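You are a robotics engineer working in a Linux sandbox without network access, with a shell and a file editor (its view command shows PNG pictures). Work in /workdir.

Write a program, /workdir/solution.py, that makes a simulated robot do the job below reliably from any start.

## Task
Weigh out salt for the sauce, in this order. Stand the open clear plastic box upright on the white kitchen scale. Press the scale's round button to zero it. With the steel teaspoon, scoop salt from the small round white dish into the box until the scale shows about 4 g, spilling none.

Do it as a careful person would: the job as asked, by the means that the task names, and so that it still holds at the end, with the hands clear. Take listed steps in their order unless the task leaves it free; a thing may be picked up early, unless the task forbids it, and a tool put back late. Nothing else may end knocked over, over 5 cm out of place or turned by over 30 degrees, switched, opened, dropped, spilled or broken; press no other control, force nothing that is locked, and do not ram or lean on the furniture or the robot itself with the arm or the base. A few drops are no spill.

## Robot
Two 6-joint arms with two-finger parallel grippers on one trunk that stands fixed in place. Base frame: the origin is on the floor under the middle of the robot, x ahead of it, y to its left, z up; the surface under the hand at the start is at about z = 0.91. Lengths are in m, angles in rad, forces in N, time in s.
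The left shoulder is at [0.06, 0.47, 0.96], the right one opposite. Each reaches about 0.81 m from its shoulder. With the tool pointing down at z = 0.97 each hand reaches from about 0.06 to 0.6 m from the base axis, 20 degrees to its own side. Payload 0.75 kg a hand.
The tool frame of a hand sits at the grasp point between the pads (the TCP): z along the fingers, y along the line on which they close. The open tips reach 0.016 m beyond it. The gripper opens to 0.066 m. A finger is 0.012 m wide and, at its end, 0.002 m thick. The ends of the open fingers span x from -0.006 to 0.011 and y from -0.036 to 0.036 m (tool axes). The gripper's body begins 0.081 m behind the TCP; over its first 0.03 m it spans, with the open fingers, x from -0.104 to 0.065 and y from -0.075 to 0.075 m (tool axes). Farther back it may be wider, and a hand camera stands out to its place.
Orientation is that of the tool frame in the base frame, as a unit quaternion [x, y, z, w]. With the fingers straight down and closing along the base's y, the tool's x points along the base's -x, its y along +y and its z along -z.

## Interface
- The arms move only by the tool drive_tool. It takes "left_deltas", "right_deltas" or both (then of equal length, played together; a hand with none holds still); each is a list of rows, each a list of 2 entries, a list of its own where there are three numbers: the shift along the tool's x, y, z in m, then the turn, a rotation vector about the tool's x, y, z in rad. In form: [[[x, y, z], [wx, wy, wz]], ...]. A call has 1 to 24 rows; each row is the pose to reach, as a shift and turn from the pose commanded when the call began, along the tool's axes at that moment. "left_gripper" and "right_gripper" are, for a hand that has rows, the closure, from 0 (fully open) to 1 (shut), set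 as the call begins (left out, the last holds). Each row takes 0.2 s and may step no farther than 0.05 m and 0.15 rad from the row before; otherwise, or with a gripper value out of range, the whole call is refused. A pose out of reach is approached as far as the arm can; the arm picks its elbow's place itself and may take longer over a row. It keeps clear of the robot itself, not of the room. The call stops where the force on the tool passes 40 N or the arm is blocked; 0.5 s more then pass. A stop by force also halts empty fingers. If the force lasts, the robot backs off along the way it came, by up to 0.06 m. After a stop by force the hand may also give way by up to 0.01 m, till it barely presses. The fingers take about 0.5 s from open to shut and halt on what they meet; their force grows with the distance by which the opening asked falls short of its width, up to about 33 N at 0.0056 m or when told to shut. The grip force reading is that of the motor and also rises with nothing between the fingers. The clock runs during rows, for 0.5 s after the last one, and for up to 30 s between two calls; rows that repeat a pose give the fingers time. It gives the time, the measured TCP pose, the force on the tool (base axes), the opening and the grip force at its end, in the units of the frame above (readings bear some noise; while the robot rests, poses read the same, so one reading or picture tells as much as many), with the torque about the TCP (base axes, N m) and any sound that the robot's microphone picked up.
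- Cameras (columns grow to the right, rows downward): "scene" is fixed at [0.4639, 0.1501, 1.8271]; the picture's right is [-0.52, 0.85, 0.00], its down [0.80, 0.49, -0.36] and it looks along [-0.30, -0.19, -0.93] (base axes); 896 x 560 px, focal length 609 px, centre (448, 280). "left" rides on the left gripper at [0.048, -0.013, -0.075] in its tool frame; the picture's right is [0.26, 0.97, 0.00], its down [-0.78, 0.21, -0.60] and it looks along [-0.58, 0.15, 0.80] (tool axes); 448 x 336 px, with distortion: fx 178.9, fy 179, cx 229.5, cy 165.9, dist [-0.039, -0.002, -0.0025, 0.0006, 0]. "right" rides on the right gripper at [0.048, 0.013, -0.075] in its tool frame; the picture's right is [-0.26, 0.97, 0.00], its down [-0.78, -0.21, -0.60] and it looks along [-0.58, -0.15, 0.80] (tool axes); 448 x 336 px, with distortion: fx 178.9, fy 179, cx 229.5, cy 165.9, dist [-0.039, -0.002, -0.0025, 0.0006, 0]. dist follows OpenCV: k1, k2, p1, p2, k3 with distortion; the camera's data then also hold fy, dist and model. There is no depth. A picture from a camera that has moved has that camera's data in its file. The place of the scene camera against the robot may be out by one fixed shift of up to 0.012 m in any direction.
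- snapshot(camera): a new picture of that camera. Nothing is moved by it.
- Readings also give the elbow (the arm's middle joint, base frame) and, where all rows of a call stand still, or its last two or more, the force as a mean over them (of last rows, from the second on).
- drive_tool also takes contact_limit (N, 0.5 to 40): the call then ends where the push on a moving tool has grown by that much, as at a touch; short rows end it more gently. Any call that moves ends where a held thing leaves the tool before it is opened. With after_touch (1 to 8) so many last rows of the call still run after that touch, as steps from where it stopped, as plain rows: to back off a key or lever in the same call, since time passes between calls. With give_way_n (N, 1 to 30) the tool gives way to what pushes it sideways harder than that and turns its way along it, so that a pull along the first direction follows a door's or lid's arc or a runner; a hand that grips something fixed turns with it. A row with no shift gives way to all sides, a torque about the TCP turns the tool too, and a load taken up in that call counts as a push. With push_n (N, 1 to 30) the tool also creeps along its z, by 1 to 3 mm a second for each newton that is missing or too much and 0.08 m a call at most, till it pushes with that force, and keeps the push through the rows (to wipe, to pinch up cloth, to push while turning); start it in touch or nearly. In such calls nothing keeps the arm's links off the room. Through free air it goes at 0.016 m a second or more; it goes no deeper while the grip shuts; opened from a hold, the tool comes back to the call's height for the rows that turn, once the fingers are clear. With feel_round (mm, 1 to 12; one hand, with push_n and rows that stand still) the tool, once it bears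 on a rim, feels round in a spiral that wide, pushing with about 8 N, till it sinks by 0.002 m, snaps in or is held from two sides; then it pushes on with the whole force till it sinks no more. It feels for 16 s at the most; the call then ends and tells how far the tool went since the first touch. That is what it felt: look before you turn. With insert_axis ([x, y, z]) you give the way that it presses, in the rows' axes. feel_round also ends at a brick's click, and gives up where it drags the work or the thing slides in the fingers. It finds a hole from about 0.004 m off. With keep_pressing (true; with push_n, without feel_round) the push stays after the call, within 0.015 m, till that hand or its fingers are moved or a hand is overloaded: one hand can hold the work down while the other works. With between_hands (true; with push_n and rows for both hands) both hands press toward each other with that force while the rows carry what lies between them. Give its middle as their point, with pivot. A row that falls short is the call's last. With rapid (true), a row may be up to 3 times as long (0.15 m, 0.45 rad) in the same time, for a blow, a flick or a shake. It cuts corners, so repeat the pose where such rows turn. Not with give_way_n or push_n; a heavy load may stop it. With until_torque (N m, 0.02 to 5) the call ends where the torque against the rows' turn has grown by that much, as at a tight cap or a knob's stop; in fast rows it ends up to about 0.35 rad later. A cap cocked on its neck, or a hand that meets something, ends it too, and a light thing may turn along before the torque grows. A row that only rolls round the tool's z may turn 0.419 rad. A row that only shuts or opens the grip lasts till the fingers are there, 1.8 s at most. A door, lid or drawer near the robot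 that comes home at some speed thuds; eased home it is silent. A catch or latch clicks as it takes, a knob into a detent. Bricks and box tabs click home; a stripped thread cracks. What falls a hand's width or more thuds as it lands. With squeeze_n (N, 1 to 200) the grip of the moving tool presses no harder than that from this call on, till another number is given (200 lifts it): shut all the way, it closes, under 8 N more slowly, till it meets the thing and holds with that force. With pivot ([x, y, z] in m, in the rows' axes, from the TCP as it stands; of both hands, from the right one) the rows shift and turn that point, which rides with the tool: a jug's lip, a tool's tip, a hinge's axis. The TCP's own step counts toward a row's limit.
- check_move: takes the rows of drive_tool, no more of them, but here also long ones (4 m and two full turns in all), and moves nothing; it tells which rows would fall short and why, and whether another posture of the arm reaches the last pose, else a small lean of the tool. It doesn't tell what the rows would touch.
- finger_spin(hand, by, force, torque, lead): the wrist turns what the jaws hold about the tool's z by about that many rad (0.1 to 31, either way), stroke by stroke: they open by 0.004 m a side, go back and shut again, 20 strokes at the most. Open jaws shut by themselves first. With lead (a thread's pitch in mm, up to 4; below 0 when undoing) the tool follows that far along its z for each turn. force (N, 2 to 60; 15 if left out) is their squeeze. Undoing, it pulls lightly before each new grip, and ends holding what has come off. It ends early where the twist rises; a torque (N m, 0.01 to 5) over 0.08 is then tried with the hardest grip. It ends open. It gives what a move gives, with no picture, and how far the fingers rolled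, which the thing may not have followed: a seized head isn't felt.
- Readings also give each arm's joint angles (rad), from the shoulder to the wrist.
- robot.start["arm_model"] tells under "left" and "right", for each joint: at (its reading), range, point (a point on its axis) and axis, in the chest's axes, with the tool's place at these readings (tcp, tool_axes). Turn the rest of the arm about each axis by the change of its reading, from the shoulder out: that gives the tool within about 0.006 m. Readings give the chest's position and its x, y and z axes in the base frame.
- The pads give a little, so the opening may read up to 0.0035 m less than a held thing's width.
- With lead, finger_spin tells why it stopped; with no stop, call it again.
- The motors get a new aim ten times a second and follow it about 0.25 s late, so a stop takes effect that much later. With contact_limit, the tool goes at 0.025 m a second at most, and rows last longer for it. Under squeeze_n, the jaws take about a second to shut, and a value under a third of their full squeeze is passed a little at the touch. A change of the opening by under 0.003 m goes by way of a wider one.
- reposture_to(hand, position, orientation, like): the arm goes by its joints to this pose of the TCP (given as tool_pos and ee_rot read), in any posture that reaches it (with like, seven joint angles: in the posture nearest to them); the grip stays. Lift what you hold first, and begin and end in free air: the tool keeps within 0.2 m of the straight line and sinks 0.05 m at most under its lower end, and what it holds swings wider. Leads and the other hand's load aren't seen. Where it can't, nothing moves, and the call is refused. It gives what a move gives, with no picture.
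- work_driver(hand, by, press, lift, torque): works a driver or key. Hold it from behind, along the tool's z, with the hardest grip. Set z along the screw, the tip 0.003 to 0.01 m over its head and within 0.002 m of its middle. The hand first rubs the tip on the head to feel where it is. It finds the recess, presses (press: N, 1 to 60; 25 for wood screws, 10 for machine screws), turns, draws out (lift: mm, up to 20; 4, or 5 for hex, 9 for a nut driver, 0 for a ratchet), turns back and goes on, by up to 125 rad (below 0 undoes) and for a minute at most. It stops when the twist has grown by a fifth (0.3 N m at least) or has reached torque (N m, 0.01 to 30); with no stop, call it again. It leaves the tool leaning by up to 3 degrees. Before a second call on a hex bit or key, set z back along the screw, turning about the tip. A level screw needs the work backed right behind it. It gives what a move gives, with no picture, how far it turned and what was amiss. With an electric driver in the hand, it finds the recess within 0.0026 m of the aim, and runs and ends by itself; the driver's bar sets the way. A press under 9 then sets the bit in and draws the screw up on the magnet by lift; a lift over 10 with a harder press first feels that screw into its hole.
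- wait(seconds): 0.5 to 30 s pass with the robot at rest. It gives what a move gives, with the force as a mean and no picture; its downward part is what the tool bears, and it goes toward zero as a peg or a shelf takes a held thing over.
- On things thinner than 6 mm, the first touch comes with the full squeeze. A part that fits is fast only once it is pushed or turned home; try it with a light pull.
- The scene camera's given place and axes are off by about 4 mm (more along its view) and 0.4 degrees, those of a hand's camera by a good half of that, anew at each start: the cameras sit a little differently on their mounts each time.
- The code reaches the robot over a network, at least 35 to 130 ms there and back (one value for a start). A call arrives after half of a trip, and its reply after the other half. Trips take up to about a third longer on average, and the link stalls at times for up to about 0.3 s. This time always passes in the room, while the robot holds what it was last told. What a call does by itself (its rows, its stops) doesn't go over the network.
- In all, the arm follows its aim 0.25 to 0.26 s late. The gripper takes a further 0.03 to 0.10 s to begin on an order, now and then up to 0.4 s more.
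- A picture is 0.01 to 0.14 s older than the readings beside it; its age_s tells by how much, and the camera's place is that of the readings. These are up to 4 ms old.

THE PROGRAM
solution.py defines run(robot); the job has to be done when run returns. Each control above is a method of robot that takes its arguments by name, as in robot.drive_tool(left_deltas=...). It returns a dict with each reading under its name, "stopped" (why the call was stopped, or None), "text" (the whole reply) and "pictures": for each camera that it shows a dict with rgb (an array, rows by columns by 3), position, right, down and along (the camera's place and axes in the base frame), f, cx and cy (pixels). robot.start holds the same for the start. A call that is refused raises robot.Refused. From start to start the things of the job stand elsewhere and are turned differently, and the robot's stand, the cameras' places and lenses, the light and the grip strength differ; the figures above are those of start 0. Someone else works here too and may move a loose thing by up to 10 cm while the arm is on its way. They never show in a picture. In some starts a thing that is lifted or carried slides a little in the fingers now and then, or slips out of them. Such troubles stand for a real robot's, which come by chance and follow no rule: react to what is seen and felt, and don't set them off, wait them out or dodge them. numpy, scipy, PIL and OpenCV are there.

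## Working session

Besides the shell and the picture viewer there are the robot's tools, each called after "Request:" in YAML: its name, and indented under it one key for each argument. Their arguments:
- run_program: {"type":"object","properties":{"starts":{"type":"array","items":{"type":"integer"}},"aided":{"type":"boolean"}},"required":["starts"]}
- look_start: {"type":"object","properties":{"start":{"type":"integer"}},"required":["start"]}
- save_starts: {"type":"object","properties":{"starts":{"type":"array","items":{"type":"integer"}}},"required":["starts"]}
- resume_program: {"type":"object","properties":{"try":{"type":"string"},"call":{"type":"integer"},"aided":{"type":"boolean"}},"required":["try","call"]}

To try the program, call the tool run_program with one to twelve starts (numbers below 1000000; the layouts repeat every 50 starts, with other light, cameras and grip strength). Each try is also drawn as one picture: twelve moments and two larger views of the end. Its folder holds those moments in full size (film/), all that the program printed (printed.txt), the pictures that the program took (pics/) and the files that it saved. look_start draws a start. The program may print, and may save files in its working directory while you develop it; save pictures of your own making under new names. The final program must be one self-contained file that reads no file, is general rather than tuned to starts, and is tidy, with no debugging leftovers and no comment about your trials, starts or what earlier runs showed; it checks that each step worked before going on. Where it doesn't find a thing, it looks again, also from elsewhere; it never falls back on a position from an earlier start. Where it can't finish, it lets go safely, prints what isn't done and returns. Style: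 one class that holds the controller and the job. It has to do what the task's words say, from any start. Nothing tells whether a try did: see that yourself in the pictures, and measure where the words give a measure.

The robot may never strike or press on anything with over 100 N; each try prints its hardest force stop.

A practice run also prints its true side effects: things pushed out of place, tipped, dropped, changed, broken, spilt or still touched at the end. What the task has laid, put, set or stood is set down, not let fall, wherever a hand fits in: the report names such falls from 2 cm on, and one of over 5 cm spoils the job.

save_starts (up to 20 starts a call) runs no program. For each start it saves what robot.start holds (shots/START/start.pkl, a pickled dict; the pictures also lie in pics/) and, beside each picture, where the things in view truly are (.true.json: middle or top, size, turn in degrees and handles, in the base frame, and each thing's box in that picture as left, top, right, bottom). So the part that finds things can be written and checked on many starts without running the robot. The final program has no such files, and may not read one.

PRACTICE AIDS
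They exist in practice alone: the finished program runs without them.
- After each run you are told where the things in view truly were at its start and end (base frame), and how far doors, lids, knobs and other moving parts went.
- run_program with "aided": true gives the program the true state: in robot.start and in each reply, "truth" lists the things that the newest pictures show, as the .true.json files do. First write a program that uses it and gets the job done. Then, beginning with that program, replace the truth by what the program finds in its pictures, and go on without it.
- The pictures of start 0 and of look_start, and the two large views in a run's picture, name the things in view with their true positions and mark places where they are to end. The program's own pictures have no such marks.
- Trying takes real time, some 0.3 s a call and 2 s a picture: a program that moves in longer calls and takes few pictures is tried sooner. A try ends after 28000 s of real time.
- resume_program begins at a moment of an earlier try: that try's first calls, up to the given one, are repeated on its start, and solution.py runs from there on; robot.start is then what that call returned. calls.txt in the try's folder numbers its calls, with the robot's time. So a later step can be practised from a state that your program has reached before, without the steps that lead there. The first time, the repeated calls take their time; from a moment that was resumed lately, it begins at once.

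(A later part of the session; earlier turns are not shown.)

```bash
cd /workdir; sed -n 420,1010p tools/job.py
```

```text
    return moved(place, EZ * (COUNTER + BOX_LIFT - place[2, 3]))


def fingers_at(axes, point, opening):
    """The tool's pose with the fingers' end over a point, reaching down to its height."""
    place = point - axes @ FINGER_END
    return pose(axes, [*place[:2], point[2] - (finger_points(opening) @ axes[2]).min()])


def spoon_grasp(lean, along=HANDLE_PINCH, facing=0.0, roll=0.0, opening=0.03):
    """A pinch on the handle with the fingers on the counter: the tool's pose in the spoon's frame."""
    frame = fingers_at(tool_down(facing, lean, roll), [along, 0.0, 0.0], opening)
    return Record(name="spoon", frame=frame, opening=opening, points=spoon_points(), used=False)


def tipped(vessel, x, z, pitch, roll=0.0):
    """The spoon's pose with its tip at x and z of the vessel's frame; angles in degrees."""
    axes = attitude(0.0, np.radians(pitch), np.radians(roll))
    return vessel @ pose(axes, [x, 0.0, z] - axes @ SPOON_TIP)


def stroke_poses(dish, depth, steepest):
    """The spoon's poses for one scoop; a flatter spoon enters farther ahead, to clear the rim."""
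    keys = [[x + 0.0006 * max(pitch - steepest, 0), SALT_LEVEL + above - share * depth, min(pitch, steepest)]
            for x, above, share, pitch in STROKE]
    between = [key for pair in zip(keys, keys[1:]) for key in np.linspace(*pair, 3, endpoint=False)]
    return [tipped(dish, *key) for key in between + keys[-1:]]


def tipping_poses(vessel, x, rim, low, pitch, side):
    """The spoon's poses from level to emptied, its tip sinking from well over the rim to the low height."""
    start = rim + 0.041
    lowering = [(0.0, 0.0, 0), (0.5, 0.4, 0), (0.75, 0.7, 15)]
    rolling = [(1.0, 1.0, roll) for roll in (30, 36, 41, 45, 49, 53, 57, 62, 68, 78)]
    return [tipped(vessel, x, start + sunk * (low - start), dipped * pitch, side * roll)
            for sunk, dipped, roll in lowering + rolling]


def arm_spheres(arm, joints, opening):
    """Middles and radii of spheres that cover the arm."""
    frame, knots = np.eye(4), []
    for axis, point, angle in zip(arm.axis, arm.point, joints + arm.errors[:6] - arm.at):
        knots.append(apply(frame, point))
        turn = rot(axis * angle)
        frame = frame @ pose(turn, point - turn @ point)
    tool = frame @ arm.home
    links = [np.linspace(knots[1], knots[2], 12), np.linspace(knots[2], knots[4], 12)]
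    parts = [(np.vstack(links), 0.055), (apply(tool, HAND_BODY), 0.018),
             (apply(tool, finger_points(opening)), 0.007)]
    return np.vstack([np.c_[middles, np.full(len(middles), radius)] for middles, radius in parts])


def hide_spheres(view, spheres):
    depths = (spheres[:, :3] - view.frame[:3, 3]) @ view.frame[:3, 2]
    for pixel, radius, depth in zip(project(view, spheres[:, :3]), spheres[:, 3], depths):
        if pixel[0] > -500:
            cv2.circle(view.free, pixel.astype(int), int(radius * view.lens[0, 0] / depth) + 1, 0, -1)


def hide_own_fingers(view, tool, opening):
    for finger in np.split(finger_points(opening), 2):
        pixels = project(view, apply(tool, finger))
        hull = cv2.convexHull(pixels[pixels[:, 0] > -500].astype(np.int32))
        cv2.fillConvexPoly(view.free, hull, 0)
        cv2.polylines(view.free, [hull], True, 0, 7)
    view.free[int(0.9 * len(view.free)):] = 0


# ---------------------------------------------------------- finding things

def rounded_outline(half_x, half_y, corner, height, spacing=0.007):
    """Evenly spaced points round a rounded rectangle, counterclockwise."""
    turn = np.linspace(0, 2 * np.pi, 65)[:-1] + np.pi / 64
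    ring = np.c_[np.cos(turn), np.sin(turn)]
    ring = ring * corner + np.sign(ring) * [half_x - corner, half_y - corner]
    return resampled(np.c_[ring, np.full(len(ring), height)], spacing)


def resampled(loop, spacing):
    loop = np.vstack([loop, loop[:1]])
    along = np.r_[0, np.cumsum(norm(np.diff(loop, axis=0), axis=1))]
    stops = np.linspace(0, along[-1], int(along[-1] / spacing), endpoint=False)
    return np.transpose([np.interp(stops, along, column) for column in loop.T])


def edge_model(loops, cue, contrast, height, turn, least):
    """Edge points with normals toward the lighter side, which lies left of each loop."""
    tangents = np.vstack([np.roll(loop, -1, 0) - np.roll(loop, 1, 0) for loop in loops])
    return Record(points=np.vstack(loops), normals=unit(np.cross(EZ, tangents)), cue=cue,
                  contrast=contrast, height=height, turn=turn, least=least)


def make_models():
    """How each thing shows: its edges, in which mix of brightness and paleness, and how surely."""
    def rim(name, inset=0.0):
        shape = SHAPES[name]
        return rounded_outline(shape.half_x - inset, shape.half_y - inset, shape.corner - inset, shape.height)

    button = rounded_outline(0.009, 0.009, 0.009, 0.0, 0.003)[::-1] + BUTTON
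    display = rounded_outline(0.012, 0.030, 0.001, 0.0)[::-1] + DISPLAY
    return {
        "scale": edge_model([rim("scale"), button, display], (1.0, 0.0), 0.25, 0.018, 2 * np.pi, 0.55),
        "box": edge_model([rim("box"), rim("box", 0.005)[::-2]], (0.6, 1.0), 0.08, 0.061, np.pi, 0.62),
        "seated box": edge_model([rim("box")], (0.6, 1.0), 0.08, 0.061, np.pi, 0.62),
        "dish": edge_model([rim("dish"), rim("dish", 0.005)[::-1]], (1.0, 0.0), 0.2, 0.046, 0.0, 0.55),
        "spoon": edge_model([spoon_outline(16, 36)[::-1]], (0.0, 1.0), 0.07, 0.007, 2 * np.pi, 0.62),
    }


def paleness(view):
    """How much bluer than the brown counter each pixel is."""
    blue = smooth(np.log((view.rgb[..., 2] + 8) / (view.rgb[..., 0] + 8)), 0.6)
    return blue - np.percentile(smooth(blue, 3.0)[view.free > 0], 15)


def cue_view(model, view, scale):
    """The view as a mix of brightness and of being grey, with blue things left out.

    In front of the white scale, clear plastic shows only by a faint blue, which is boosted,
    and not at all where the scale glares.
    """
    pale = paleness(view)
    free = view.free * (cv2.dilate(smooth(pale, 1.5), np.ones((7, 7))) < 0.85)
    bright = smooth(np.log(view.rgb.mean(2) + 8), 0.6)
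    image = model.cue[0] * bright + model.cue[1] * np.minimum(pale, 1.0 - pale)
    if scale is not None:
        rays = lens_rays(view, np.indices(pale.shape)[::-1, ::4, ::4].reshape(2, -1).T + 1.5)
        behind = apply(inv(scale), on_plane(view.frame, rays, COUNTER + PAN[2]))
        side = outline_distance(behind, SHAPES["scale"]).reshape(pale[::4, ::4].shape)
        side = cv2.resize(side, pale.shape[::-1])
        glare = cv2.dilate(smooth(view.rgb.max(2), 1.5), np.ones((5, 5))) > 243
        image, free = np.where(side < 0, 10 * pale, image), free * (np.abs(side) > 0.004) * ~glare
    return Record(**{**vars(view), "image": image, "free": free})


def trust(view, points):
    """How much a view counts at each point: by its detail there, and not where hidden or glaring."""
    rays = points - view.frame[:3, 3]
    detail = view.lens[0, 0] ** 2 * np.abs(rays[..., 2]) / norm(rays, axis=-1) ** 3 * 1e-6
    rgb, seen = sample(view, points)
    return np.float32(np.minimum(detail, 1.5) * seen * np.clip((252 - rgb.max(-1)) / 30, 0.05, 1))


def rough_places(model, views, frame, reach, swing, count):
    """The likeliest poses of a thing near a pose, from the views' joint edges."""
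    step, margin = 0.002, int(norm(model.points[:, :2], axis=1).max() / 0.002) + 2
    points = grid(moved(frame, EZ * model.height), *(np.broadcast_to(reach, 2) + margin * step), step)
    slopes, total = 0, 0.02
    for view in views:
        weight = cv2.erode(trust(view, points), np.ones((5, 5)))
        values = smooth(sample(view, points, view.image)[0], 0.7)
        slopes, total = slopes + np.array(np.gradient(values)) * weight, total + weight
    slopes = 2 * slopes / total / model.contrast
    edges = [np.float32(np.tanh(np.cos(way) * slopes[0] + np.sin(way) * slopes[1]))
             for way in np.arange(32) * np.pi / 16]
    rows, columns = np.array(points.shape[:2]) - 2 * margin
    best, yaws = np.full((rows, columns), -np.inf), np.zeros((rows, columns))
    turns = int(min(swing, model.turn / 2) / 0.06)
    for yaw in np.arange(-turns, turns + 1) * 0.06:
        score = np.zeros((rows, columns), np.float32)
        shifts = np.round(model.points @ rot(EZ * yaw).T / step).astype(int) + margin
        facing = np.round((np.arctan2(model.normals[:, 1], model.normals[:, 0]) + yaw) * 16 / np.pi)
        for (i, j, _), way in zip(shifts, facing.astype(int) % 32):
            score += edges[way][i:i + rows, j:j + columns]
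        yaws[score > best] = yaw
        best = np.maximum(best, score)
    places = []
    for _ in range(count):
        i, j = np.unravel_index(best.argmax(), best.shape)
        foot = points[i + margin, j + margin] - EZ * model.height
        places.append(pose(frame[:3, :3] @ rot(EZ * yaws[i, j]), foot))
        best[max(i - 5, 0):i + 6, max(j - 5, 0):j + 6] = -np.inf
    return places


def fit_edges(model, views, frame, freedoms=FLAT_MOVES):
    """The pose near this one that fits the views best, how well (0 to 1), and the share in sight."""
    probes = model.points + np.multiply.outer([0.0007, 0.0018, -0.0007, -0.0018], model.normals)
    for size in (2.0, 0.6):
        weights = np.array([trust(view, apply(frame, probes)).min(0) for view in views])
        total = weights.sum(0)
        if np.mean(total > 0) < 0.1:
            return Record(frame=frame, score=0.0, seen=0.0)

        def misfit(shifts):
            points = apply(frame @ small_pose(shifts @ freedoms), probes)
            steps = sum(weight * ([0.5, 0.5, -0.5, -0.5] @ sample(view, points, view.image)[0])
                        for view, weight in zip(views, weights) if weight.any())
            return -np.tanh(steps[total > 0] / total[total > 0] / model.contrast).mean()

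        simplex = size * np.vstack([np.zeros(len(freedoms)), np.eye(len(freedoms))])
        fit = minimize(misfit, simplex[0], method="Nelder-Mead",
                       options=dict(initial_simplex=simplex, xatol=0.1, fatol=0.002))
        frame = frame @ small_pose(fit.x @ freedoms)
    return Record(frame=frame, score=-fit.fun, seen=np.mean(total > 0))


def ranked_fits(model, views, frame, reach, swing, count, scale=None):
    """Fits near a pose, best first; the lead of each tells by how much it passes as the thing."""
    views = [cue_view(model, view, scale) for view in views]
    places = rough_places(model, views, frame, reach, swing, count)
    fits = [fit_edges(model, views, place) for place in places]
    for fit in fits:
        fit.lead = fit.score * min(1.0, fit.seen / 0.6) - model.least
    return sorted(fits, key=lambda fit: -fit.lead)


def bare_counter(views):
    """For each cell of the work area, how far the counter's own colour reaches round it."""
    points = grid(WORK_MIDDLE, *WORK_REACH, MAP_STEP)
    votes = 0
    for view in views:
        brown = np.abs(smooth(sample(view, points, paleness(view))[0], 1.5)) < 0.12
        votes = votes + trust(view, points) * (brown - 0.3)
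    bare = cv2.medianBlur(np.uint8(votes > 0), 13)
    return cv2.distanceTransform(bare, cv2.DIST_L2, 3) * MAP_STEP


def glyph_picture(strokes):
    """A character of the display, at two pixels to the millimetre."""
    picture = np.zeros((46 * 4, 26 * 4), np.uint8)
    for stroke in strokes.split("/"):
        points = np.array([[int(digit, 36) for digit in point] for point in stroke.split()])
        cv2.polylines(picture, [np.int32(8 * points + 20)], False, 255, 21)
    return smooth(cv2.resize(picture, (26, 46), interpolation=cv2.INTER_AREA).astype(np.float32), 1.3)


def read_grams(view, scale):
    """The number on the scale's display, or None where it can't be made out."""
    rgb, seen = sample(view, grid(scale @ pose(rot(EZ * np.pi), DISPLAY), 0.018, 0.045, 0.0005))
    grey = smooth(rgb.mean(2), 0.7)
    ink = 1 - grey / (cv2.morphologyEx(grey, cv2.MORPH_CLOSE, np.ones((13, 13))) + 1)
    scores = {key: cv2.matchTemplate(ink, glyph_picture(strokes), cv2.TM_CCOEFF_NORMED)
              for key, strokes in GLYPHS.items()}
    units = scores.pop("g")[:, 80:]
    row, column = np.unravel_index(units.argmax(), units.shape)
    if units.max() < 0.75:
        return None
    text, rows = "", slice(max(row - 2, 0), row + 3)
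    for left in np.arange(column + 80 - 36.5, 2, -23.6).astype(int):
        cell = np.s_[row + 2:row + 34, left + 3:left + 23]
        if not seen[cell].all():
            return None
        if text and np.percentile(ink[cell], 95) < 0.5 * np.percentile(ink, 98):
            break
        ranks = sorted((score[rows, left - 2:left + 4].max(), key) for key, score in scores.items())
        if 1 - ranks[-1][0] > min(0.25, 0.75 * (1 - ranks[-2][0])):
            return None
        text = ranks[-1][1] + text
    return int(text) if text.removeprefix("-").isdigit() else None


class SaltWeigher:
    """The controller of both arms and the job."""

    def __init__(self, robot):
        self.robot = robot
        self.reply = robot.start
        self.scene = None
        self.scene_errors = np.zeros(6)
        self.calibrated = False
        self.models = make_models()
        self.places = {}
        self.misses = {}
        self.bare = None
        self.spoon_home = None
        self.spoon_grip = None         # the left tool's pose in the held spoon's frame
        self.spoon_ready = False
        self.spoon_loaded = False
        self.zeroed = False
        self.shortfalls = []           # the grams that were missing before each spoonful
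        self.arms = {hand: self.make_arm(hand) for hand in HANDS}

    # ---------------------------------------------------------------- arms

    def make_arm(self, hand):
        model = self.reply["arm_model"][hand]
        chest = np.array(self.reply["chest position"])
        read = self.read_pose(hand)
        return Record(
            at=np.array(model["at"])[JOINTS], range=np.array(model["range"])[JOINTS],
            point=np.array(model["point"])[JOINTS] + chest, axis=unit(np.array(model["axis"])[JOINTS]),
            home=pose(nearest_rotation(np.transpose(model["tool_axes"])), model["tcp"] + chest),
            mount=inv(read) @ make_view(self.reply["pictures"][hand]).given,
            command=read, lag=FRICTION_LAG.copy(), errors=np.zeros(len(ARM_SPREAD)), matches=[], held=None)

    def read_pose(self, hand):
        turn = Rotation.from_quat(self.reply[hand + "_ee_rot"]).as_matrix()
        return pose(turn, self.reply[hand + "_tool_pos"])

    def joints(self, hand):
        joints = inverse(self.arms[hand], self.read_pose(hand))
        return np.array(self.reply[hand + "_joint angles"])[JOINTS] if joints is None else joints

    def tool(self, hand):
        return true_tool(self.arms[hand], self.joints(hand))

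    def opening(self, hand):
        return self.reply[hand + "_finger_gap"]

    def send(self, hand, commands, opening=None, **options):
        """Play commanded poses, filling in rows where a step would be too long."""
        arm, rows, last = self.arms[hand], [], self.arms[hand].command
        for command in commands:
            distance, angle = gap_between(last, command)
            parts = int(max(distance / 0.048, angle / 0.145)) + 1
            rows += [blend(last, command, (k + 1) / parts) for k in range(parts)]
            last = command
        if opening is not None:
            options[hand + "_gripper"] = float(np.clip(1 - opening / FULL_OPENING, 0, 1))
        for first in range(0, len(rows), 24):
            part = rows[first:first + 24]
            steps = [inv(arm.command) @ row for row in part]
            options[hand + "_deltas"] = [[s[:3, 3].tolist(), rotvec(s[:3, :3]).tolist()] for s in steps]
            self.reply = self.robot.drive_tool(**options)
            if self.reply["stopped"]:
                arm.command = self.read_pose(hand)
                raise RuntimeError(f"the {hand} arm was stopped: {self.reply['stopped']}")
            arm.command = part[-1]

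    def follow_joints(self, hand, path, free=True, **options):
        """Go through joint readings, leading each joint by the lag that friction gives it."""
        arm = self.arms[hand]
        reached, way, commands = self.joints(hand), np.zeros(6), []
        for joints in path:
            moving = np.abs(joints - reached) > 0.002
            way = np.where(moving, np.sign(joints - reached), way)
            reached = np.where(moving, joints, reached)
            lag = np.where(way > 0, arm.lag[0], np.where(way < 0, arm.lag[1], arm.lag.mean(0)))
            commands.append(forward(arm, joints - lag))
        self.send(hand, commands + [commands[-1], forward(arm, path[-1] - arm.lag.mean(0))], **options)
        if free:
            miss = np.clip(self.joints(hand) - path[-1], -0.01, 0.01)
            arm.lag += 0.5 * miss * [way > 0, way < 0]
            arm.lag[1] = np.maximum(arm.lag[1], arm.lag[0])

    def solve(self, hand, frames):
        path = [joints_for(self.arms[hand], frame, margin=-0.05) for frame in frames]
        if any(joints is None for joints in path):
            raise RuntimeError(f"a pose is out of the {hand} arm's reach")
        return path

    def follow(self, hand, frames, **options):
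        self.follow_joints(hand, self.solve(hand, frames), **options)

    def glide(self, hand, *goals, speed=0.1, spin=0.4, **options):
        """Move the tool along straight lines, easing in and out of each."""
        frames, start = [], self.tool(hand)
        for goal in goals:
            frames += [blend(start, goal, share) for share in eased(*gap_between(start, goal), speed, spin)]
            start = goal
        self.follow(hand, frames, **options)

    def settle(self, hand, goal, tolerance=0.0012, tries=3):
        for _ in range(tries):
            distance, angle = gap_between(self.tool(hand), goal)
            if distance < tolerance and angle < 0.012:
                return
            self.follow(hand, [goal])

    def travel(self, hand, goal, height=SAFE_HEIGHT, level=False, **options):
        """Go up, across in joint space so that the wrist unwinds, and down to the goal."""
        first, last = (self.raised(hand, frame, height) for frame in (self.tool(hand), goal))
        ends = self.solve(hand, [first, last])
        across = [true_tool(self.arms[hand], joints) for joints in joint_steps(*ends)]
        if level:
            line = np.linspace(first[:3, 3], last[:3, 3], len(across) + 1)[1:-1]
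            across[:-1] = [self.levelled(hand, frame, point) for frame, point in zip(across, line)]
        across = [self.raised(hand, frame, height - 0.01) for frame in across]
        stops = [self.joints(hand), ends[0]] + self.solve(hand, across + [goal])
        path = [joints for pair in zip(stops, stops[1:]) for joints in joint_steps(*pair, longest=0.13)]
        self.follow_joints(hand, path, **options)

    def levelled(self, hand, frame, point):
        """The pose brought to the point, with the held thing as level as the arm allows."""
        arm = self.arms[hand]
        righting = np.cross((frame @ inv(arm.held.frame))[:3, 2], EZ)
        for share in np.linspace(1, 0, 11):
            turned = pose(rot(righting * share) @ frame[:3, :3], point)
            if joints_for(arm, turned, margin=0.2) is not None:
                return turned
        return frame

    def carried(self, hand):
        """Points of the hand and of what it holds, in the tool's frame."""
        held = self.arms[hand].held
        load = [apply(inv(held.frame), held.points)] if held else []
        return np.vstack([HAND_BODY, finger_points(self.opening(hand))] + load)

    def raised(self, hand, frame, height):
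        """The pose lifted above the height and clear of the things, drawn in as far as reach demands."""
        arm, points = self.arms[hand], apply(frame, self.carried(hand))
        inward = unit((arm.point[1] - frame[:3, 3]) * [1, 1, 0])
        for back in np.arange(0, 0.16, 0.01):
            shift = inward * back + EZ * max(0.0, height - points[:, 2].min())
            while self.clearance(points + shift) < TRAVEL_ROOM:
                shift += EZ * 0.003
            joints = joints_for(arm, moved(frame, shift), margin=0.0)
            if joints is not None and joints[2] > BENT_ELBOW:
                return moved(frame, shift)
        raise RuntimeError(f"the {hand} arm finds no way over the things")

    def rise(self, hand, by, **options):
        """Lift the tool straight up, as far toward that height as it reaches."""
        for share in (1.0, 0.7, 0.4):
            goal = moved(self.tool(hand), EZ * by * share)
            if joints_for(self.arms[hand], goal, margin=-0.04) is not None:
                return self.glide(hand, goal, speed=0.06, **options)

    def grip(self, hand, opening, rows=4, **options):
        self.send(hand, [self.arms[hand].command] * rows, opening=opening, **options)

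    # ------------------------------------------------------------- looking

    def look(self, camera):
        """A new picture with the camera's true pose."""
        view = make_view(self.robot.snapshot(camera=camera)["pictures"][camera])
        view.camera = camera
        if camera == "scene":
            view.frame = view.given @ small_pose(self.scene_errors)
        else:
            arm = self.arms[camera]
            view.joints = inverse(arm, view.given @ inv(arm.mount))
            view.frame = true_camera(arm, view.joints)
            hide_own_fingers(view, true_tool(arm, view.joints), self.opening(camera))
        for hand in HANDS:
            if hand != camera:
                hide_spheres(view, arm_spheres(self.arms[hand], self.joints(hand), self.opening(hand)))
        if camera != "scene":
            self.locate(view)
        return view

    def viewpoints(self, hand, target, distance):
        """Tool poses from which the hand's camera has the target in free sight, best first."""
        arm, found = self.arms[hand], []
        outward = np.arctan2(*(target - arm.point[1])[[1, 0]])
        sight = unit([-0.3, -5 * arm.mount[1, 3], 1.0])
        for turn in np.arange(-2.5, 2.6, 0.5):
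            for lean in (-0.2, 0.0, 0.2, 0.4, 0.6):
                axes = tool_down(outward + turn, lean)
                frame = pose(axes, target - axes @ (sight * distance + arm.mount[:3, 3]))
                if (apply(frame, self.carried(hand))[:, 2].min() > SAFE_HEIGHT - 0.01
                        and joints_for(arm, frame, margin=0.2) is not None):
                    found.append((abs(lean - 0.12) + 0.1 * abs(turn), frame))
        return [frame for _, frame in sorted(found, key=lambda pair: pair[0])]

    def locate(self, view):
        """Refine a hand picture's pose on the counter's texture and keep the matches."""
        arm = self.arms[view.camera]
        if self.calibrated:
            stages = [(4, np.repeat([0.001, 0.003], 3))]
        else:
            stages = [(search, np.repeat([0.02, 0.1], 3)) for search in (40, 8, 3)]
        for search, spread in stages:
            found = match_counter(view, self.scene, search)
            if found is None:
                view.frame = true_camera(arm, view.joints)
                return False
            view.frame = fit_camera(view, *found, spread)
        chosen = np.linspace(0, len(found[0]) - 1, min(50, len(found[0]))).astype(int)
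        rays = lens_rays(self.scene, project(self.scene, found[1][chosen]))
        lens = Record(lens=view.lens, dist=view.dist)
        arm.matches.append(Record(lens=lens, joints=view.joints, pixels=found[0][chosen], rays=rays))
        if self.calibrated:
            del arm.matches[KEPT_FIRST:-KEPT_LAST]
            self.calibrate([view.camera])
        return True

    def calibrate(self, hands):
        """Fit the arms' errors to the kept matches, and at first the scene camera's too."""
        arms = [self.arms[hand] for hand in hands]
        spread = np.concatenate([ARM_SPREAD] * len(arms) + [SCENE_SPREAD] * (not self.calibrated))
        guess = np.concatenate([arm.errors for arm in arms] + [self.scene_errors] * (not self.calibrated))

        def unpack(scaled):
            *errors, rest = np.split(scaled * spread, len(ARM_SPREAD) * np.arange(1, len(arms) + 1))
            return errors, rest if len(rest) else self.scene_errors

        def misfit(scaled):
            errors, scene_errors = unpack(scaled)
            scene = self.scene.given @ small_pose(scene_errors)
            parts = [scaled]
            for arm, error in zip(arms, errors):
                for match in arm.matches:
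                    pixels = project(match.lens, on_plane(scene, match.rays, COUNTER),
                                     true_camera(arm, match.joints, error))
                    parts.append((pixels - match.pixels).ravel() / 1.2)
            return np.concatenate(parts)

        fitted = least_squares(misfit, guess / spread, loss="soft_l1", f_scale=1.5,
                               max_nfev=3 if self.calibrated else 30).x
        errors, self.scene_errors = unpack(fitted)
        for arm, error in zip(arms, errors):
            arm.errors = error
        self.scene.frame = self.scene.given @ small_pose(self.scene_errors)

    def park(self, hand):
        shoulder = self.arms[hand].point[1]
        goal = pose(tool_down(0.0), [shoulder[0] + 0.2, shoulder[1] * 1.08, 1.17])
        if gap_between(self.tool(hand), goal)[0] > 0.03:
            self.travel(hand, goal)

    def survey(self):
        """Look the counter over with all cameras and calibrate the arms on the way."""
        for hand in HANDS:
            self.park(hand)
        self.scene = self.look("scene")
        views = []
        for hand in HANDS:
            arm = self.arms[hand]
            side = np.sign(arm.point[1, 1])
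            for x, y, z, yaw, lean, roll in SURVEY_POSES:
                self.travel(hand, pose(tool_down(side * yaw, lean, side * roll), [x, side * y, z]))
                views.append(self.look(hand))
            self.park(hand)
        if any(len(arm.matches) < 3 for arm in self.arms.values()):
            raise RuntimeError("the hand cameras don't recognise the counter")
        self.calibrate(HANDS)
        self.calibrated = True
        for view in views:
            view.frame = true_camera(self.arms[view.camera], view.joints)
        views.append(self.scene)
        self.bare = bare_counter(views)
        for name in SHAPES:
            self.search(name, views)
        return True

    def fits(self, name, views, around, reach, swing=np.pi, count=4):
        if name != "box":
            return ranked_fits(self.models[name], views, around, reach, swing, count)
        model = self.models["seated box" if around[2, 3] > COUNTER + 0.01 else "box"]
        return ranked_fits(model, views, around, reach, swing, count, self.places.get("scale"))

    def fit(self, *arguments):
        return self.fits(*arguments)[0]

    def search(self, name, views):
        """The places where a thing may be, best first, which is noted; the box may stand on the pan."""
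        fits, places = self.fits(name, views, WORK_MIDDLE, WORK_REACH, np.pi, 12), []
        if name == "box" and "scale" in self.places:
            fits += self.fits(name, views, self.places["scale"] @ pose(position=PAN), 0.07)
        for fit in sorted(fits, key=lambda fit: -fit.lead):
            if fit.lead > -0.2 and all(gap_between(fit.frame, place)[0] > 0.03 for place in places):
                places.append(fit.frame)
        if places:
            self.places[name] = places[0]
        return places[:3]

    def look_at(self, hand, target):
        """Two near pictures of a point, from different sides."""
        frames = self.viewpoints(hand, target, 0.21) or self.viewpoints(hand, target, 0.28)
        views = []
        if frames:
            for frame in (frames[0], max(frames[:10], key=lambda other: gap_between(other, frames[0])[1])):
                self.travel(hand, frame, **({} if self.arms[hand].held else {"opening": FULL_OPENING}))
                views.append(self.look(hand))
        return views

    def look_round(self):
        """Pictures of the whole work area from both hands' cameras."""
        views = []
        for hand in HANDS:
            self.park(OTHER[hand])
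            side = np.sign(self.arms[hand].point[1, 1])
            for x, y in ((0.33, 0.26), (0.36, 0.08), (0.52, 0.08), (0.52, 0.26)):
                views += self.look_at(hand, np.array([x, side * y, COUNTER + 0.03]))
            self.park(hand)
        return views

    def find(self, name, hand):
        """Fix a thing's place from near; where it isn't seen there, search wider and look again."""
        self.park(OTHER[hand])
        places, views = [self.places[name]] if name in self.places else [], []
        for attempt in range(4):
            if attempt:
                self.park(hand)
                places = self.search(name, views + [self.look("scene")] if attempt % 2 else self.look_round())
            for place in places:
                near = self.look_at(hand, apply(place, EZ * self.models[name].height))
                for chosen in (near + [self.look("scene")], near) if near else ():
                    fit = self.fit(name, chosen, place, 0.016, 0.2)
                    if fit.lead > -0.03 * attempt:
                        self.places[name] = fit.frame
                        return
                views += near
        raise LookupError(f"the {name} isn't to be seen")

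    def unmoved(self, name, *cameras):
        """False if new pictures miss the thing at its place or show it elsewhere.

        A miss doesn't count if, after the last one, a near look found the thing just there.
```

```bash
cd /workdir; sed -n 1010,1330p tools/job.py
```

```text
        A miss doesn't count if, after the last one, a near look found the thing just there.
        """
        views, place = [self.look(camera) for camera in cameras], self.places[name]
        here, best = self.fit(name, views, place, 0.002, 0.0, 1), self.fit(name, views, place, 0.1)
        if best.lead > 0 and best.score > here.score + 0.05:
            if gap_between(best.frame, place)[0] < (0.009 if name == "box" else 0.006):
                return True
        elif here.seen < 0.25 or here.score > self.models[name].least - 0.08:
            return True
        missed, self.misses[name] = self.misses.get(name, place), place
        return missed is not place and gap_between(missed, place)[0] < 0.004

    def display_poses(self):
        """Poses of the right hand that show the display and leave the box to the left hand."""
        scale = self.places["scale"]
        frames = [scale @ pose(tool_down(yaw, lean), place) for yaw, lean, *place in DISPLAY_POSES]
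        return [frame for frame in frames if joints_for(self.arms["right"], frame, margin=0.0) is not None]

    def read_display(self):
        """The grams on the display, read by the right hand's camera, or None if they can't be made out."""
        def away(frame):
            return gap_between(self.tool("right"), frame)[0] > 0.015

        for frame in sorted(self.display_poses(), key=away):
            if away(frame):
                self.travel("right", frame, opening=FULL_OPENING)
            view = self.look("right")
            grams = read_grams(view, self.fit("scale", [view], self.places["scale"], 0.012, 0.07, 1).frame)
            if grams is not None:
                return grams
        return None

    def grams(self):
        grams = self.read_display()
        if grams is None:
            self.find("scale", "right")
            raise RuntimeError("the display can't be read")
        return grams


    # ------------------------------------------------------------ planning

    def clearance(self, points, ignore=(), hollow=()):
        """The least distance from the points to the things on the counter."""
        least = 1.0
        held = [arm.held.name for arm in self.arms.values() if arm.held]
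        for name, frame in self.places.items():
            if name not in ignore and name not in held:
                shape, local = SHAPES[name], apply(inv(frame), points)
                side = outline_distance(local, shape)
                if name in hollow:
                    side = np.maximum(side, -side - shape.wall)
                least = min(least, np.maximum(side, local[:, 2] - shape.height).min())
        return least

    def room(self, hand, frames, opening, handled=()):
        """How comfortable the worst of these tool poses is: 1 at best, below 0 if it can't be taken."""
        room, fingers = 1.0, finger_points(opening)
        for frame in frames:
            joints = joints_for(self.arms[hand], frame)
            if joints is None:
                return -1.0
            body = apply(frame, HAND_BODY)
            clear = min(self.clearance(body), body[:, 2].min() - COUNTER,
                        self.clearance(apply(frame, fingers), ignore=handled))
            room = min(room, (joint_room(self.arms[hand], joints) - 0.05) / 0.3, (clear - 0.003) / 0.012)
            if room < 0:
                break
        return room

    def grasp_room(self, hand, place, grasp):
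        frame = place @ grasp.frame
        return self.room(hand, [frame, moved(frame, EZ * 0.05)], grasp.opening, [grasp.name])

    def outward(self, place):
        """The heading from the left shoulder to a place."""
        return np.arctan2(*(place[:3, 3] - self.arms["left"].point[1])[[1, 0]])

    @staticmethod
    def box_grasps():
        """Pinches on the box's walls, each with its cost."""
        shape, points = SHAPES["box"], box_points()
        spots = [([along, shape.half_y - 0.007], 0.0, abs(along) * 60) for along in (0, -0.025, 0.025)]
        spots.append(([shape.half_x - 0.007, 0.0], -np.pi / 2, 1.2))
        leans = {0.0: 0.0, 0.25: 0.075, -0.25: 0.075, 0.5: 0.15, 0.7: 1.4}
        for half_turn, (spot, wall, cost), facing, lean in product((0.0, np.pi), spots, (0.0, np.pi), leans):
            axes = rot(EZ * wall) @ rot(-EX * 0.11) @ tool_down(facing, lean)
            frame = pose(rot(EZ * half_turn)) @ pose(axes, [*spot, shape.height - 0.034] - axes @ FINGER_END)
            yield Record(name="box", frame=frame, opening=BOX_OPENING, points=points), cost + leans[lean]

    def plan_seat(self, grasp, start):
        """The box's best pose on the pan for this grasp, coming from the start, and its worth."""
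        plans, arm = [], self.arms["right"]
        for turn in (np.pi / 2, -np.pi / 2):
            seat = self.places["scale"] @ pose(rot(EZ * turn), PAN)
            first, last = (joints_for(arm, lifted_box(place) @ grasp.frame) for place in (start, seat))
            swing = abs(wrap(heading(seat) - heading(start)))
            if last is not None:
                unwinds = first is None or abs(last[5] - first[5]) > swing + 1.6
                room = min(1.0, (joint_room(arm, last) - 0.05) / 0.3)
                plans.append((room - 0.15 * swing - 2 * unwinds, seat))
        return max(plans, key=lambda plan: plan[0], default=(None, None))

    def plan_box(self):
        """The best grasp on the box that also sets it on the pan."""
        plans = []
        for grasp, cost in self.box_grasps():
            room = self.grasp_room("right", self.places["box"], grasp)
            worth = self.plan_seat(grasp, self.places["box"])[0] if room > 0 else None
            if worth is not None:
                plans.append((worth + room - cost, grasp))
        return best_of(plans, "no grasp on the box reaches the scale")[0]

    def plan_press(self):
        """The right tool's pose with shut fingers on the button, as upright as its reach allows."""
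        plans = []
        for lean in (0.1, 0.3, 0.5):
            frame = self.places["scale"] @ fingers_at(tool_down(0.5, lean), BUTTON, 0.0)
            room = self.room("right", [frame, moved(frame, EZ * 0.03)], 0.0, ["scale"])
            if room > 0:
                plans.append((min(room, AMPLE_ROOM) - 0.5 * lean, frame))
        return best_of(plans, "the button is out of reach")[0]

    def spoon_room(self, poses, grip):
        return self.room("left", [spoon @ grip for spoon in poses], 0.007, ["spoon"])

    def plan_scoop(self, grip):
        """The dish's frame turned along the best stroke, and the steepest pitch that the arm reaches."""
        plans, dish = [], self.places["dish"]
        for aside, steepest in product((0.45, 0.3, 0.65, 0.9), (40, 36, 32, 29)):
            frame = pose(rot(EZ * (self.outward(dish) - aside)), dish[:3, 3])
            poses = stroke_poses(frame, 0.015, steepest)[::3] + [tipped(frame, 0.015, CARRY_HEIGHT, 0)]
            room = self.spoon_room(poses, grip)
            if room > 0:
                plans.append((min(room, 0.6) + 0.03 * steepest - 0.1 * aside, frame, steepest))
        return best_of(plans, "the spoon doesn't reach into the dish")

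    def tipping_plans(self, name, grip):
        """Series of the spoon's poses that empty it into the dish or the box, each with its worth."""
        plans, vessel, points, (x, lows, sides) = [], self.places[name], spoon_points(), TIPPING[name]
        ways = [(0.01 * pitch - 8 * low - 0.1 * abs(aside - 0.4), aside, pitch, low, side)
                for aside, pitch, low, side in product((0.65, 0.45, 0.3, 0.15, 0.0, -0.15),
                                                       (32, 25, 18, 12, 6), lows, sides)]
        for worth, aside, pitch, low, side in sorted(ways, key=lambda way: -way[0]):
            if any(plan[0] >= worth + 2 * AMPLE_ROOM for plan in plans):
                break
            frame = pose(rot(EZ * (self.outward(vessel) - aside)), vessel[:3, 3])
            poses = tipping_poses(frame, x, SHAPES[name].height, low, pitch, side)
            steel = np.vstack([apply(spoon, points) for spoon in poses])
            leeway = self.clearance(steel, ["spoon"], [name]) / 0.012 - 0.25
            room = self.spoon_room(poses[::3], grip) if leeway > 0 else 0
            if room > 0:
                plans.append((worth + min(room, AMPLE_ROOM) + min(leeway, AMPLE_ROOM), poses))
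        return plans

    def plan_tipping(self, name, grip):
        return best_of(self.tipping_plans(name, grip), f"the spoon can't be emptied into the {name}")[0]

    def dosing_worth(self, grip):
        """How well the spoon scoops and pours with this grip; 0 unless it serves both dish and box."""
        try:
            self.plan_tipping("dish", grip)
            steepest = self.plan_scoop(grip)[1]
        except RuntimeError:
            return 0
        return max((0.05 * steepest + worth for worth, _ in self.tipping_plans("box", grip)), default=0)

    def dosing_grasps(self):
        """Leaning grasps with which the spoon reaches into both the dish and the box, with their worth."""
        worths = {lean: self.dosing_worth(spoon_grasp(np.radians(lean)).frame) for lean in (45, 49, 53, 40)}
        return [(worth - 0.02 * abs(lean - 45) - 20 * (0.03 - opening),
                 spoon_grasp(np.radians(lean), opening=opening))
                for lean, worth in worths.items() if worth for opening in (0.03, 0.02)]

    @staticmethod
    def turning_grasps():
        """Steep pinches on the spoon, for laying it elsewhere, each with its cost."""
        for along, facing, lean, roll, opening in product(
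                (HANDLE_PINCH, -0.012, 0.008), (0.0, np.pi), (0.0, 0.3, 0.6, 0.85),
                (0.0, 0.1, -0.1, 0.2, -0.2, 0.4, -0.4), (0.03, 0.018)):
            if opening / 2 * abs(roll) + 0.003 < np.interp(along, HANDLE[:, 0], HANDLE[:, 2]):
                cost = 0.3 * lean + 5 * abs(roll) + 25 * (along - HANDLE_PINCH) + 15 * (0.03 - opening)
                yield spoon_grasp(lean, along, facing, roll, opening), cost

    def plan_turn(self, place, goals):
        """Of the goals, each with its worth, the best to which one grasp moves the spoon, and that grasp."""
        starts = [(self.grasp_room("left", place, grasp), cost, grasp)
                  for grasp, cost in self.turning_grasps()]
        starts = sorted((start for start in starts if start[0] > 0), key=lambda start: start[1] - start[0])
        plans = []
        for (worth, goal), (room, cost, grasp) in product(goals, starts[:320 // len(goals)]):
            room = min(room, self.grasp_room("left", goal, grasp))
            if room > 0:
                plans.append((worth + room - cost, goal, grasp))
        return best_of(plans, "no grasp moves the spoon to where it is needed")

    def bare_round(self, points):
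        """How far the bare counter reaches round these points, at the least."""
        cells = np.round((points[:, :2] - WORK_MIDDLE[:2, 3] + WORK_REACH) / MAP_STEP).astype(int)
        return self.bare[tuple(np.clip(cells, 0, np.array(self.bare.shape) - 1).T)].min()

    def end_is_free(self, place):
        """Whether the end of the spoon's handle lies on the bare counter."""
        return self.bare_round(apply(place, HANDLE[:3])) > 0.004

    def resting_places(self, grasp, near):
        """Bare places for the spoon that the grasp reaches, with their worth: the best of each heading.

        Best are those well in from the counter's edge that head as the spoon does when it scoops.
        """
        places = {aside: [] for aside in (-0.6, -1.0, 0.6, 1.0)}
        for x, y, aside in product(np.arange(0.28, 0.6, 0.03), np.arange(0.08, 0.36, 0.03), places):
            place = pose(position=[x, y, COUNTER])
            place[:3, :3] = rot(EZ * (self.outward(place) + aside))
            points = apply(place, grasp.points)
            margin = min(self.bare_round(points), self.clearance(points, ["spoon"]))
            room = min(margin / 0.025, self.grasp_room("left", place, grasp)) if margin > 0.008 else -1
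            if room > 0:
                distance, angle = gap_between(place, near)
                merit = 4 * min(self.bare_round(points[:1]), 0.07) + 0.15 * (aside < 0)
                places[aside].append((room + merit - 2 * distance - 0.1 * angle, place))
        return [pair for pairs in places.values() for pair in sorted(pairs, key=lambda pair: -pair[0])[:4]]

    def stopover(self, place, grasp):
        """A resting place for this grasp that another grasp links with the given place, and that other."""
        return self.plan_turn(place, self.resting_places(grasp, place))

    def resting_place(self, grasp, near):
        return best_of(self.resting_places(grasp, near), "there is no place for the spoon")[0]


    # ------------------------------------------------------------ handling

    def take(self, hand, grasp):
        """Grasp a thing and lift it a little."""
        name, arm = grasp.name, self.arms[hand]
        frame = self.places[name] @ grasp.frame
        over = 0.048 if name == "box" else 0.025
        approach = self.raised(hand, frame, COUNTER + SHAPES[name].height + 0.04)
        self.travel(hand, approach, opening=grasp.opening)
        self.glide(hand, moved(frame, EZ * over))
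        self.settle(hand, moved(frame, EZ * over))
        if not self.unmoved(name, hand, "scene"):
            raise RuntimeError(f"the {name} was moved")
        if name == "spoon":
            if self.spoon_home is None:
                self.spoon_home = self.places[name]
            self.press_flat(grasp)
        self.glide(hand, moved(frame, EZ * 0.004), speed=0.04)
        self.settle(hand, moved(frame, EZ * 0.004))
        self.glide(hand, moved(frame, -EZ * 0.002), speed=0.02, free=False)
        self.grip(hand, 0.0, rows=6)
        arm.held = grasp
        self.check_hold(hand)
        if name == "spoon":
            grasp.width, grasp.end, self.spoon_grip = self.opening(hand), self.handle_end(), grasp.frame
        self.rise(hand, 0.05)
        self.check_hold(hand)

    def press_flat(self, grasp):
        """Press on the handle's end with shut fingers: a spoon that lies tilted would twist in the pinch."""
        place = self.places["spoon"]
        for x, _, height in HANDLE[2:5] if self.end_is_free(place) else ():
            top = place @ fingers_at(grasp.frame[:3, :3], [x, 0.0, height], 0.0)
            if self.room("left", [top, moved(top, EZ * 0.02)], 0.0, ["spoon"]) > 0:
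                self.glide("left", moved(top, EZ * 0.018), moved(top, EZ * 0.005), speed=0.04, opening=0.0)
                self.settle("left", moved(top, EZ * 0.005))
                self.glide("left", moved(top, -EZ * 0.004), speed=0.02, free=False)
                self.glide("left", moved(top, EZ * 0.012), speed=0.02)
                self.glide("left", moved(place @ grasp.frame, EZ * 0.018), speed=0.03, opening=grasp.opening)
                return

    def check_hold(self, hand):
        arm = self.arms[hand]
        if not EMPTY_GAP < self.opening(hand) < 0.012:
            name, arm.held = arm.held.name, None
            raise RuntimeError(f"the {name} isn't between the fingers")

    def handle_end(self):
        """How far along the held spoon the hand's own dark reflection in the handle seems to end."""
        view, step = self.look("left"), 0.0003
        spoon = self.tool("left") @ inv(self.arms["left"].held.frame)
        rgb, _ = sample(view, grid(spoon @ pose(position=[-0.065, 0.0, 0.002]), 0.024, 0.007, step))
        grey = smooth(np.log(rgb.min(2) + 8), 1.5)
        darkest = (-12, 8 + grey[-12, 8:-8].argmin())
        for level in grey[darkest] + np.arange(0.68, 0.2, -0.03):
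            _, patches = cv2.connectedComponents(np.uint8(grey < level), connectivity=4)
            rows, columns = np.nonzero(patches == patches[darkest])
            if step * np.ptp(columns) < 2 * HANDLE[:, 1].max():
                break
        return step * rows.min()

    def check_spoon(self):
        """Note how the spoon has dipped and slid since the fingers shut; too much calls for a new grasp."""
        self.check_hold("left")
        grasp, gap = self.arms["left"].held, self.opening("left")
        slide = (gap - grasp.width) / HANDLE_TAPER if abs(gap - grasp.width) > 0.00015 else 0.0
        dip = (self.handle_end() - grasp.end - 0.0008 - slide) / HANDLE_LEVER
        if dip < 0 and not grasp.used:      # only salt can raise the bowl: the first look fell short
            grasp.end, dip = grasp.end + dip * HANDLE_LEVER, 0.0
        pinch = apply(grasp.frame, FINGER_END)
        if gap > EDGEWISE_GAP and abs(dip) < 0.4:
            self.spoon_grip = pose(rot(-EY * dip), pinch - EX * slide) @ moved(grasp.frame, -pinch)
        if gap < EDGEWISE_GAP or abs(dip) > 0.26 or abs(slide) > 0.015:
            self.spoon_ready = False
            raise RuntimeError("the spoon has shifted in the fingers")

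    def set_down(self, hand, place):
        """Lower the held thing onto a place, let go and draw back."""
        arm = self.arms[hand]
        grasp, frame = arm.held, place @ arm.held.frame
        self.glide(hand, moved(frame, EZ * 0.015), speed=0.06)
        self.settle(hand, moved(frame, EZ * 0.015), tolerance=0.002)
        self.glide(hand, frame, speed=0.02, free=False)
        if self.tool(hand)[2, 3] > frame[2, 3] + 0.002:
            self.follow(hand, [moved(frame, -EZ * 0.002)], free=False)
        self.grip(hand, grasp.opening)
        arm.held, self.places[grasp.name] = None, place
        self.rise(hand, 0.06)

    def lay_spoon(self, place):
```

```bash
cd /workdir; sed -n 1330,1608p tools/job.py
```

```text
    def lay_spoon(self, place):
        """Carry the held spoon low to a place and set it down, unless the box has strayed."""
        if not self.unmoved("box", "scene"):
            self.keep_trying(self.move_box)
            raise RuntimeError("the box was moved")
        frame = place @ self.arms["left"].held.frame
        self.travel("left", moved(frame, EZ * 0.04), LOW_HEIGHT, level=True)
        self.check_hold("left")
        self.set_down("left", place)

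    def keep_trying(self, step, rounds=6):
        """Run a step until it reports success.

        A RuntimeError is a setback, after which the step begins anew; a LookupError gives it up.
        """
        trouble = "it didn't work"
        for _ in range(rounds):
            try:
                if step():
                    return
            except (RuntimeError, self.robot.Refused) as setback:
                trouble = str(setback)
                print("Trying again:", trouble)
                with suppress(RuntimeError):
                    self.get_clear()
        raise LookupError(trouble)

    def get_clear(self):
        """Note what the hands have lost, and lift them off whatever they are close to."""
        for hand, arm in self.arms.items():
            if self.opening(hand) < EMPTY_GAP:
                arm.held = None
            if not arm.held and self.opening(hand) < 0.015:
                self.grip(hand, 0.02)
            lowest = apply(self.tool(hand), self.carried(hand))[:, 2].min()
            if lowest < COUNTER + (0.03 if arm.held and arm.held.name == "box" else 0.07):
                self.rise(hand, 0.03 if arm.held else 0.06)

    # ------------------------------------------------------------- the job

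    def box_on_pan(self):
        offset = apply(inv(self.places["scale"]), self.places["box"][:3, 3]) - PAN
        turn = heading(self.places["box"]) - heading(self.places["scale"])
        return abs(offset[2]) < 0.005 and norm(offset) < 0.016 and abs(np.cos(turn)) < 0.25

    def move_box(self):
        """Stand the box on the pan, anew if it weighs wrong; True once it is seen and weighed there."""
        arm = self.arms["right"]
        self.find("scale", "left" if arm.held else "right")
        if not arm.held:
            self.find("box", "right")
            if self.box_on_pan() and self.plausible(self.grams()):
                return True
            self.take("right", self.plan_box())
        box = self.tool("right") @ inv(arm.held.frame)
        worth, seat = self.plan_seat(arm.held, box)
        if seat is None:
            self.clear_hands()
            raise RuntimeError("this grasp doesn't reach the scale")
        start, above = (lifted_box(place) @ arm.held.frame for place in (box, seat))
        if worth > -1:
            self.glide("right", start, above, speed=0.08, spin=0.5)
        else:
            self.travel("right", above, height=COUNTER + BOX_LIFT)
        self.check_hold("right")
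        if not self.unmoved("scale", "right", "scene"):
            raise RuntimeError("the scale was moved")
        self.set_down("right", seat)
        self.find("box", "right")
        return self.box_on_pan() and self.grams() >= (-1 if self.zeroed else LEAST_BOX_GRAMS)

    def plausible(self, grams):
        """Whether the box may weigh this now; after being brushed, it can weigh wrong till stood anew."""
        return -1 <= grams <= TARGET_GRAMS + 1 if self.zeroed else grams >= LEAST_BOX_GRAMS

    def box_is_seated(self):
        """Whether the box is seen where it was stood and, once the scale is zeroed, weighs on it."""
        return self.unmoved("box", "scene") and (not self.zeroed or self.plausible(self.read_display() or 0))

    def keep_box_seated(self):
        if not self.box_is_seated():
            self.keep_trying(self.move_box)
        return True

    def press_button(self):
        """Press the round button; True once the display shows zero."""
        self.keep_box_seated()
        frame = self.plan_press()
        self.travel("right", moved(frame, EZ * 0.03), height=COUNTER + 0.05, opening=0.0)
        self.settle("right", moved(frame, EZ * 0.03))
        if not self.unmoved("scale", "right", "scene"):
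            self.find("scale", "right")
            raise RuntimeError("the scale was moved")
        self.glide("right", moved(frame, EZ * 0.005), speed=0.04)
        self.settle("right", moved(frame, EZ * 0.005))
        for depth in (0.002, 0.004, 0.006, 0.008):
            self.glide("right", moved(frame, -EZ * depth), speed=0.02, free=False)
            if "click" in self.reply["text"]:
                break
        self.rise("right", 0.04)
        self.robot.wait(seconds=1.0)
        self.zeroed = self.grams() == 0
        return self.zeroed

    def fetch_spoon(self):
        """Take the spoon with a leaning grasp; where it lies badly for that, lay it elsewhere first."""
        held = self.arms["left"].held
        if held:
            self.lay_spoon(self.resting_place(held, self.places["spoon"]))
        self.find("spoon", "left")
        grasps = self.dosing_grasps()
        if not grasps:
            raise LookupError("no grasp lets the spoon reach both the dish and the box")
        place = self.places["spoon"]
        rooms = [(self.grasp_room("left", place, grasp), worth, grasp) for worth, grasp in grasps]
        direct = [(min(room, 0.5) + worth, grasp) for room, worth, grasp in rooms if room > 0.1]
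        if direct:
            grasp, = best_of(direct, "")
            goal = None if self.end_is_free(place) else self.resting_place(grasp, place)
        else:
            goal, grasp = self.stopover(place, *best_of(grasps, ""))
        self.take("left", grasp)
        if goal is not None:
            self.lay_spoon(goal)
        return goal is None

    def wield(self, *spoons, **options):
        """Glide so that the held spoon passes through these poses."""
        self.glide("left", *(spoon @ self.spoon_grip for spoon in spoons), **options)

    def hover(self, spoon):
        """Level the spoon as far as the arm can and carry it gently to a pose above the rims."""
        stops, arm = [], self.arms["left"]
        for place in (self.tool("left") @ inv(self.spoon_grip), spoon):
            below = pose(rot(EZ * heading(place)), [*apply(place, SPOON_TIP)[:2], COUNTER])
            levels = [(-pitch, tipped(below, 0.0, CARRY_HEIGHT, pitch)) for pitch in range(0, 25, 3)]
            reached = [pair for pair in levels if joints_for(arm, pair[1] @ self.spoon_grip, 0.0) is not None]
            stops += best_of(reached, "the spoon can't be carried level")
        self.wield(*stops, spoon, speed=0.06, spin=0.3)

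    def scoop(self, depth):
        """Fill the spoon and shake off, over the dish, what might fall on the way."""
        dish, _ = self.plan_scoop(self.spoon_grip)
        self.travel("left", tipped(dish, 0.005, 0.09, 0) @ self.spoon_grip, LOW_HEIGHT, level=True)
        self.check_spoon()
        self.wield(tipped(dish, 0.003, 0.062, 28), speed=0.06)
        if not self.unmoved("dish", "left", "right", "scene"):
            self.find("dish", "left")
            raise RuntimeError("the dish was moved")
        self.check_spoon()
        dish, steepest = self.plan_scoop(self.spoon_grip)
        path = [spoon @ self.spoon_grip for spoon in stroke_poses(dish, depth, steepest)]
        self.glide("left", path[0], speed=0.04)
        self.settle("left", path[0])
        self.spoon_loaded = self.arms["left"].held.used = True
        self.follow("left", path[1:], free=False)
        self.check_spoon()
        self.wield(*(tipped(dish, 0.016, 0.058, pitch, roll)
                     for pitch, roll in ((-3, 0), (0, 12), (0, -12), (8, 0), (0, 0))), speed=0.03, spin=0.5)
        self.check_spoon()

    def pour(self):
        """Tip the spoon into the box bit by bit, till it is empty or the display shows enough."""
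        self.hover(self.plan_tipping("box", self.spoon_grip)[0])
        if not self.box_is_seated():
            self.put_salt_back()
            self.keep_trying(self.move_box)
            raise RuntimeError("the box was moved")
        self.check_spoon()
        poses = self.plan_tipping("box", self.spoon_grip)
        for count, spoon in enumerate(poses):
            self.wield(spoon, speed=0.03, spin=0.25)
            if count >= 3 and self.read_display() not in range(-1, TARGET_GRAMS):
                break
        self.spoon_loaded = count < len(poses) - 1
        self.wield(*poses[min(count, 3)::-1], speed=0.03, spin=0.3)

    def put_salt_back(self):
        """Empty into the dish what is left on the spoon."""
        held = self.arms["left"].held
        if held and self.spoon_loaded:
            try:
                poses = self.plan_tipping("dish", self.spoon_grip)
                self.hover(poses[0])
            except RuntimeError:            # a grip nearer to the one that was planned reaches better
                self.spoon_ready, self.spoon_grip = False, blend(self.spoon_grip, held.frame, 0.5)
                raise
            if not self.unmoved("dish", "left", "scene"):
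                self.search("dish", [self.look("scene")])
                raise RuntimeError("the dish was moved")
            lifted = [moved(spoon, EZ * 0.01) for spoon in poses]       # off the heap
            farther = [blend(*lifted[-2:], share) for share in (2, 3, 3.5)]
            farther = [spoon for spoon in farther if self.spoon_room([spoon], self.spoon_grip) > 0.4][-1:]
            self.wield(*poses[1:4], poses[-1], lifted[-1], *farther, lifted[3], poses[0], speed=0.03, spin=0.3)
        self.spoon_loaded = False

    def add_salt(self):
        """Bring one spoonful, the smaller the less is missing; True once the display shows enough."""
        self.put_salt_back()
        self.keep_box_seated()
        missing = TARGET_GRAMS - self.grams()
        if missing <= 0:
            return True
        if self.arms["left"].held and self.spoon_ready and self.dosing_worth(self.spoon_grip):
            depth = SCOOP_DEPTHS[min(missing, len(SCOOP_DEPTHS)) - 1] + 0.001 * self.shortfalls.count(missing)
            self.scoop(min(depth, 0.018))
            self.pour()
            self.shortfalls.append(missing)
        else:
            self.spoon_ready = False
            self.find("dish", "left")
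            self.keep_trying(self.fetch_spoon, 8)
            self.spoon_ready = True
        return False

    def return_spoon(self):
        """Lay the spoon where it was taken from; True once it is seen there."""
        home, held = self.spoon_home, self.arms["left"].held
        self.put_salt_back()
        self.park("right")
        if held:
            direct = self.grasp_room("left", home, held) > 0
            self.lay_spoon(home if direct else self.stopover(home, held)[0])
        self.find("spoon", "left")
        distance, angle = gap_between(self.places["spoon"], home)
        if distance < 0.025 and angle < 0.26:
            return True
        try:
            goal, grasp = self.plan_turn(self.places["spoon"], [(0.0, home)])
        except RuntimeError:
            stopover, _ = self.stopover(home, spoon_grasp(np.pi / 4))
            goal, grasp = self.plan_turn(self.places["spoon"], [(0.0, stopover)])
        self.take("left", grasp)
        self.lay_spoon(goal)
        return False

    def clear_hands(self):
        """Set down whatever is still held, where it was taken from, and draw both hands back."""
        for hand, arm in self.arms.items():
            if arm.held:
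                place = self.places[arm.held.name]
                self.travel(hand, moved(place @ arm.held.frame, EZ * 0.04), height=COUNTER + 0.05)
                self.set_down(hand, place)
            self.park(hand)
        return True

    def confirm(self):
        """True once the display shows the weight asked for and the hands have left the box on the pan."""
        self.keep_box_seated()
        grams = self.grams()
        self.clear_hands()
        if abs(grams - TARGET_GRAMS) > 1:
            raise LookupError(f"it shows {grams} g")
        print(f"The scale shows {grams} g.")
        return self.unmoved("box", "scene")

    def attempt(self, steps):
        """Do the steps in their order, and say which are left undone."""
        for number, (_, step, rounds) in enumerate(steps):
            try:
                self.keep_trying(step, rounds)
            except Exception as trouble:    # whatever it is, the hands are still to be cleared
                print(f"Not done ({trouble}):", ", ".join(name for name, _, _ in steps[number:]))
                return

    def run(self):
        self.attempt([("finding the things", self.survey, 2),
                      ("standing the box on the scale", self.move_box, 6),
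                      ("zeroing the scale", self.press_button, 5),
                      ("weighing out the salt", self.add_salt, 24)])
        if self.spoon_home is not None:
            self.attempt([("laying the spoon back", self.return_spoon, 8)])
        self.attempt([("clearing the hands", self.clear_hands, 3)])
        if self.zeroed:
            self.attempt([("leaving the right weight on the scale", self.confirm, 3)])


def run(robot):
    SaltWeigher(robot).run()
```

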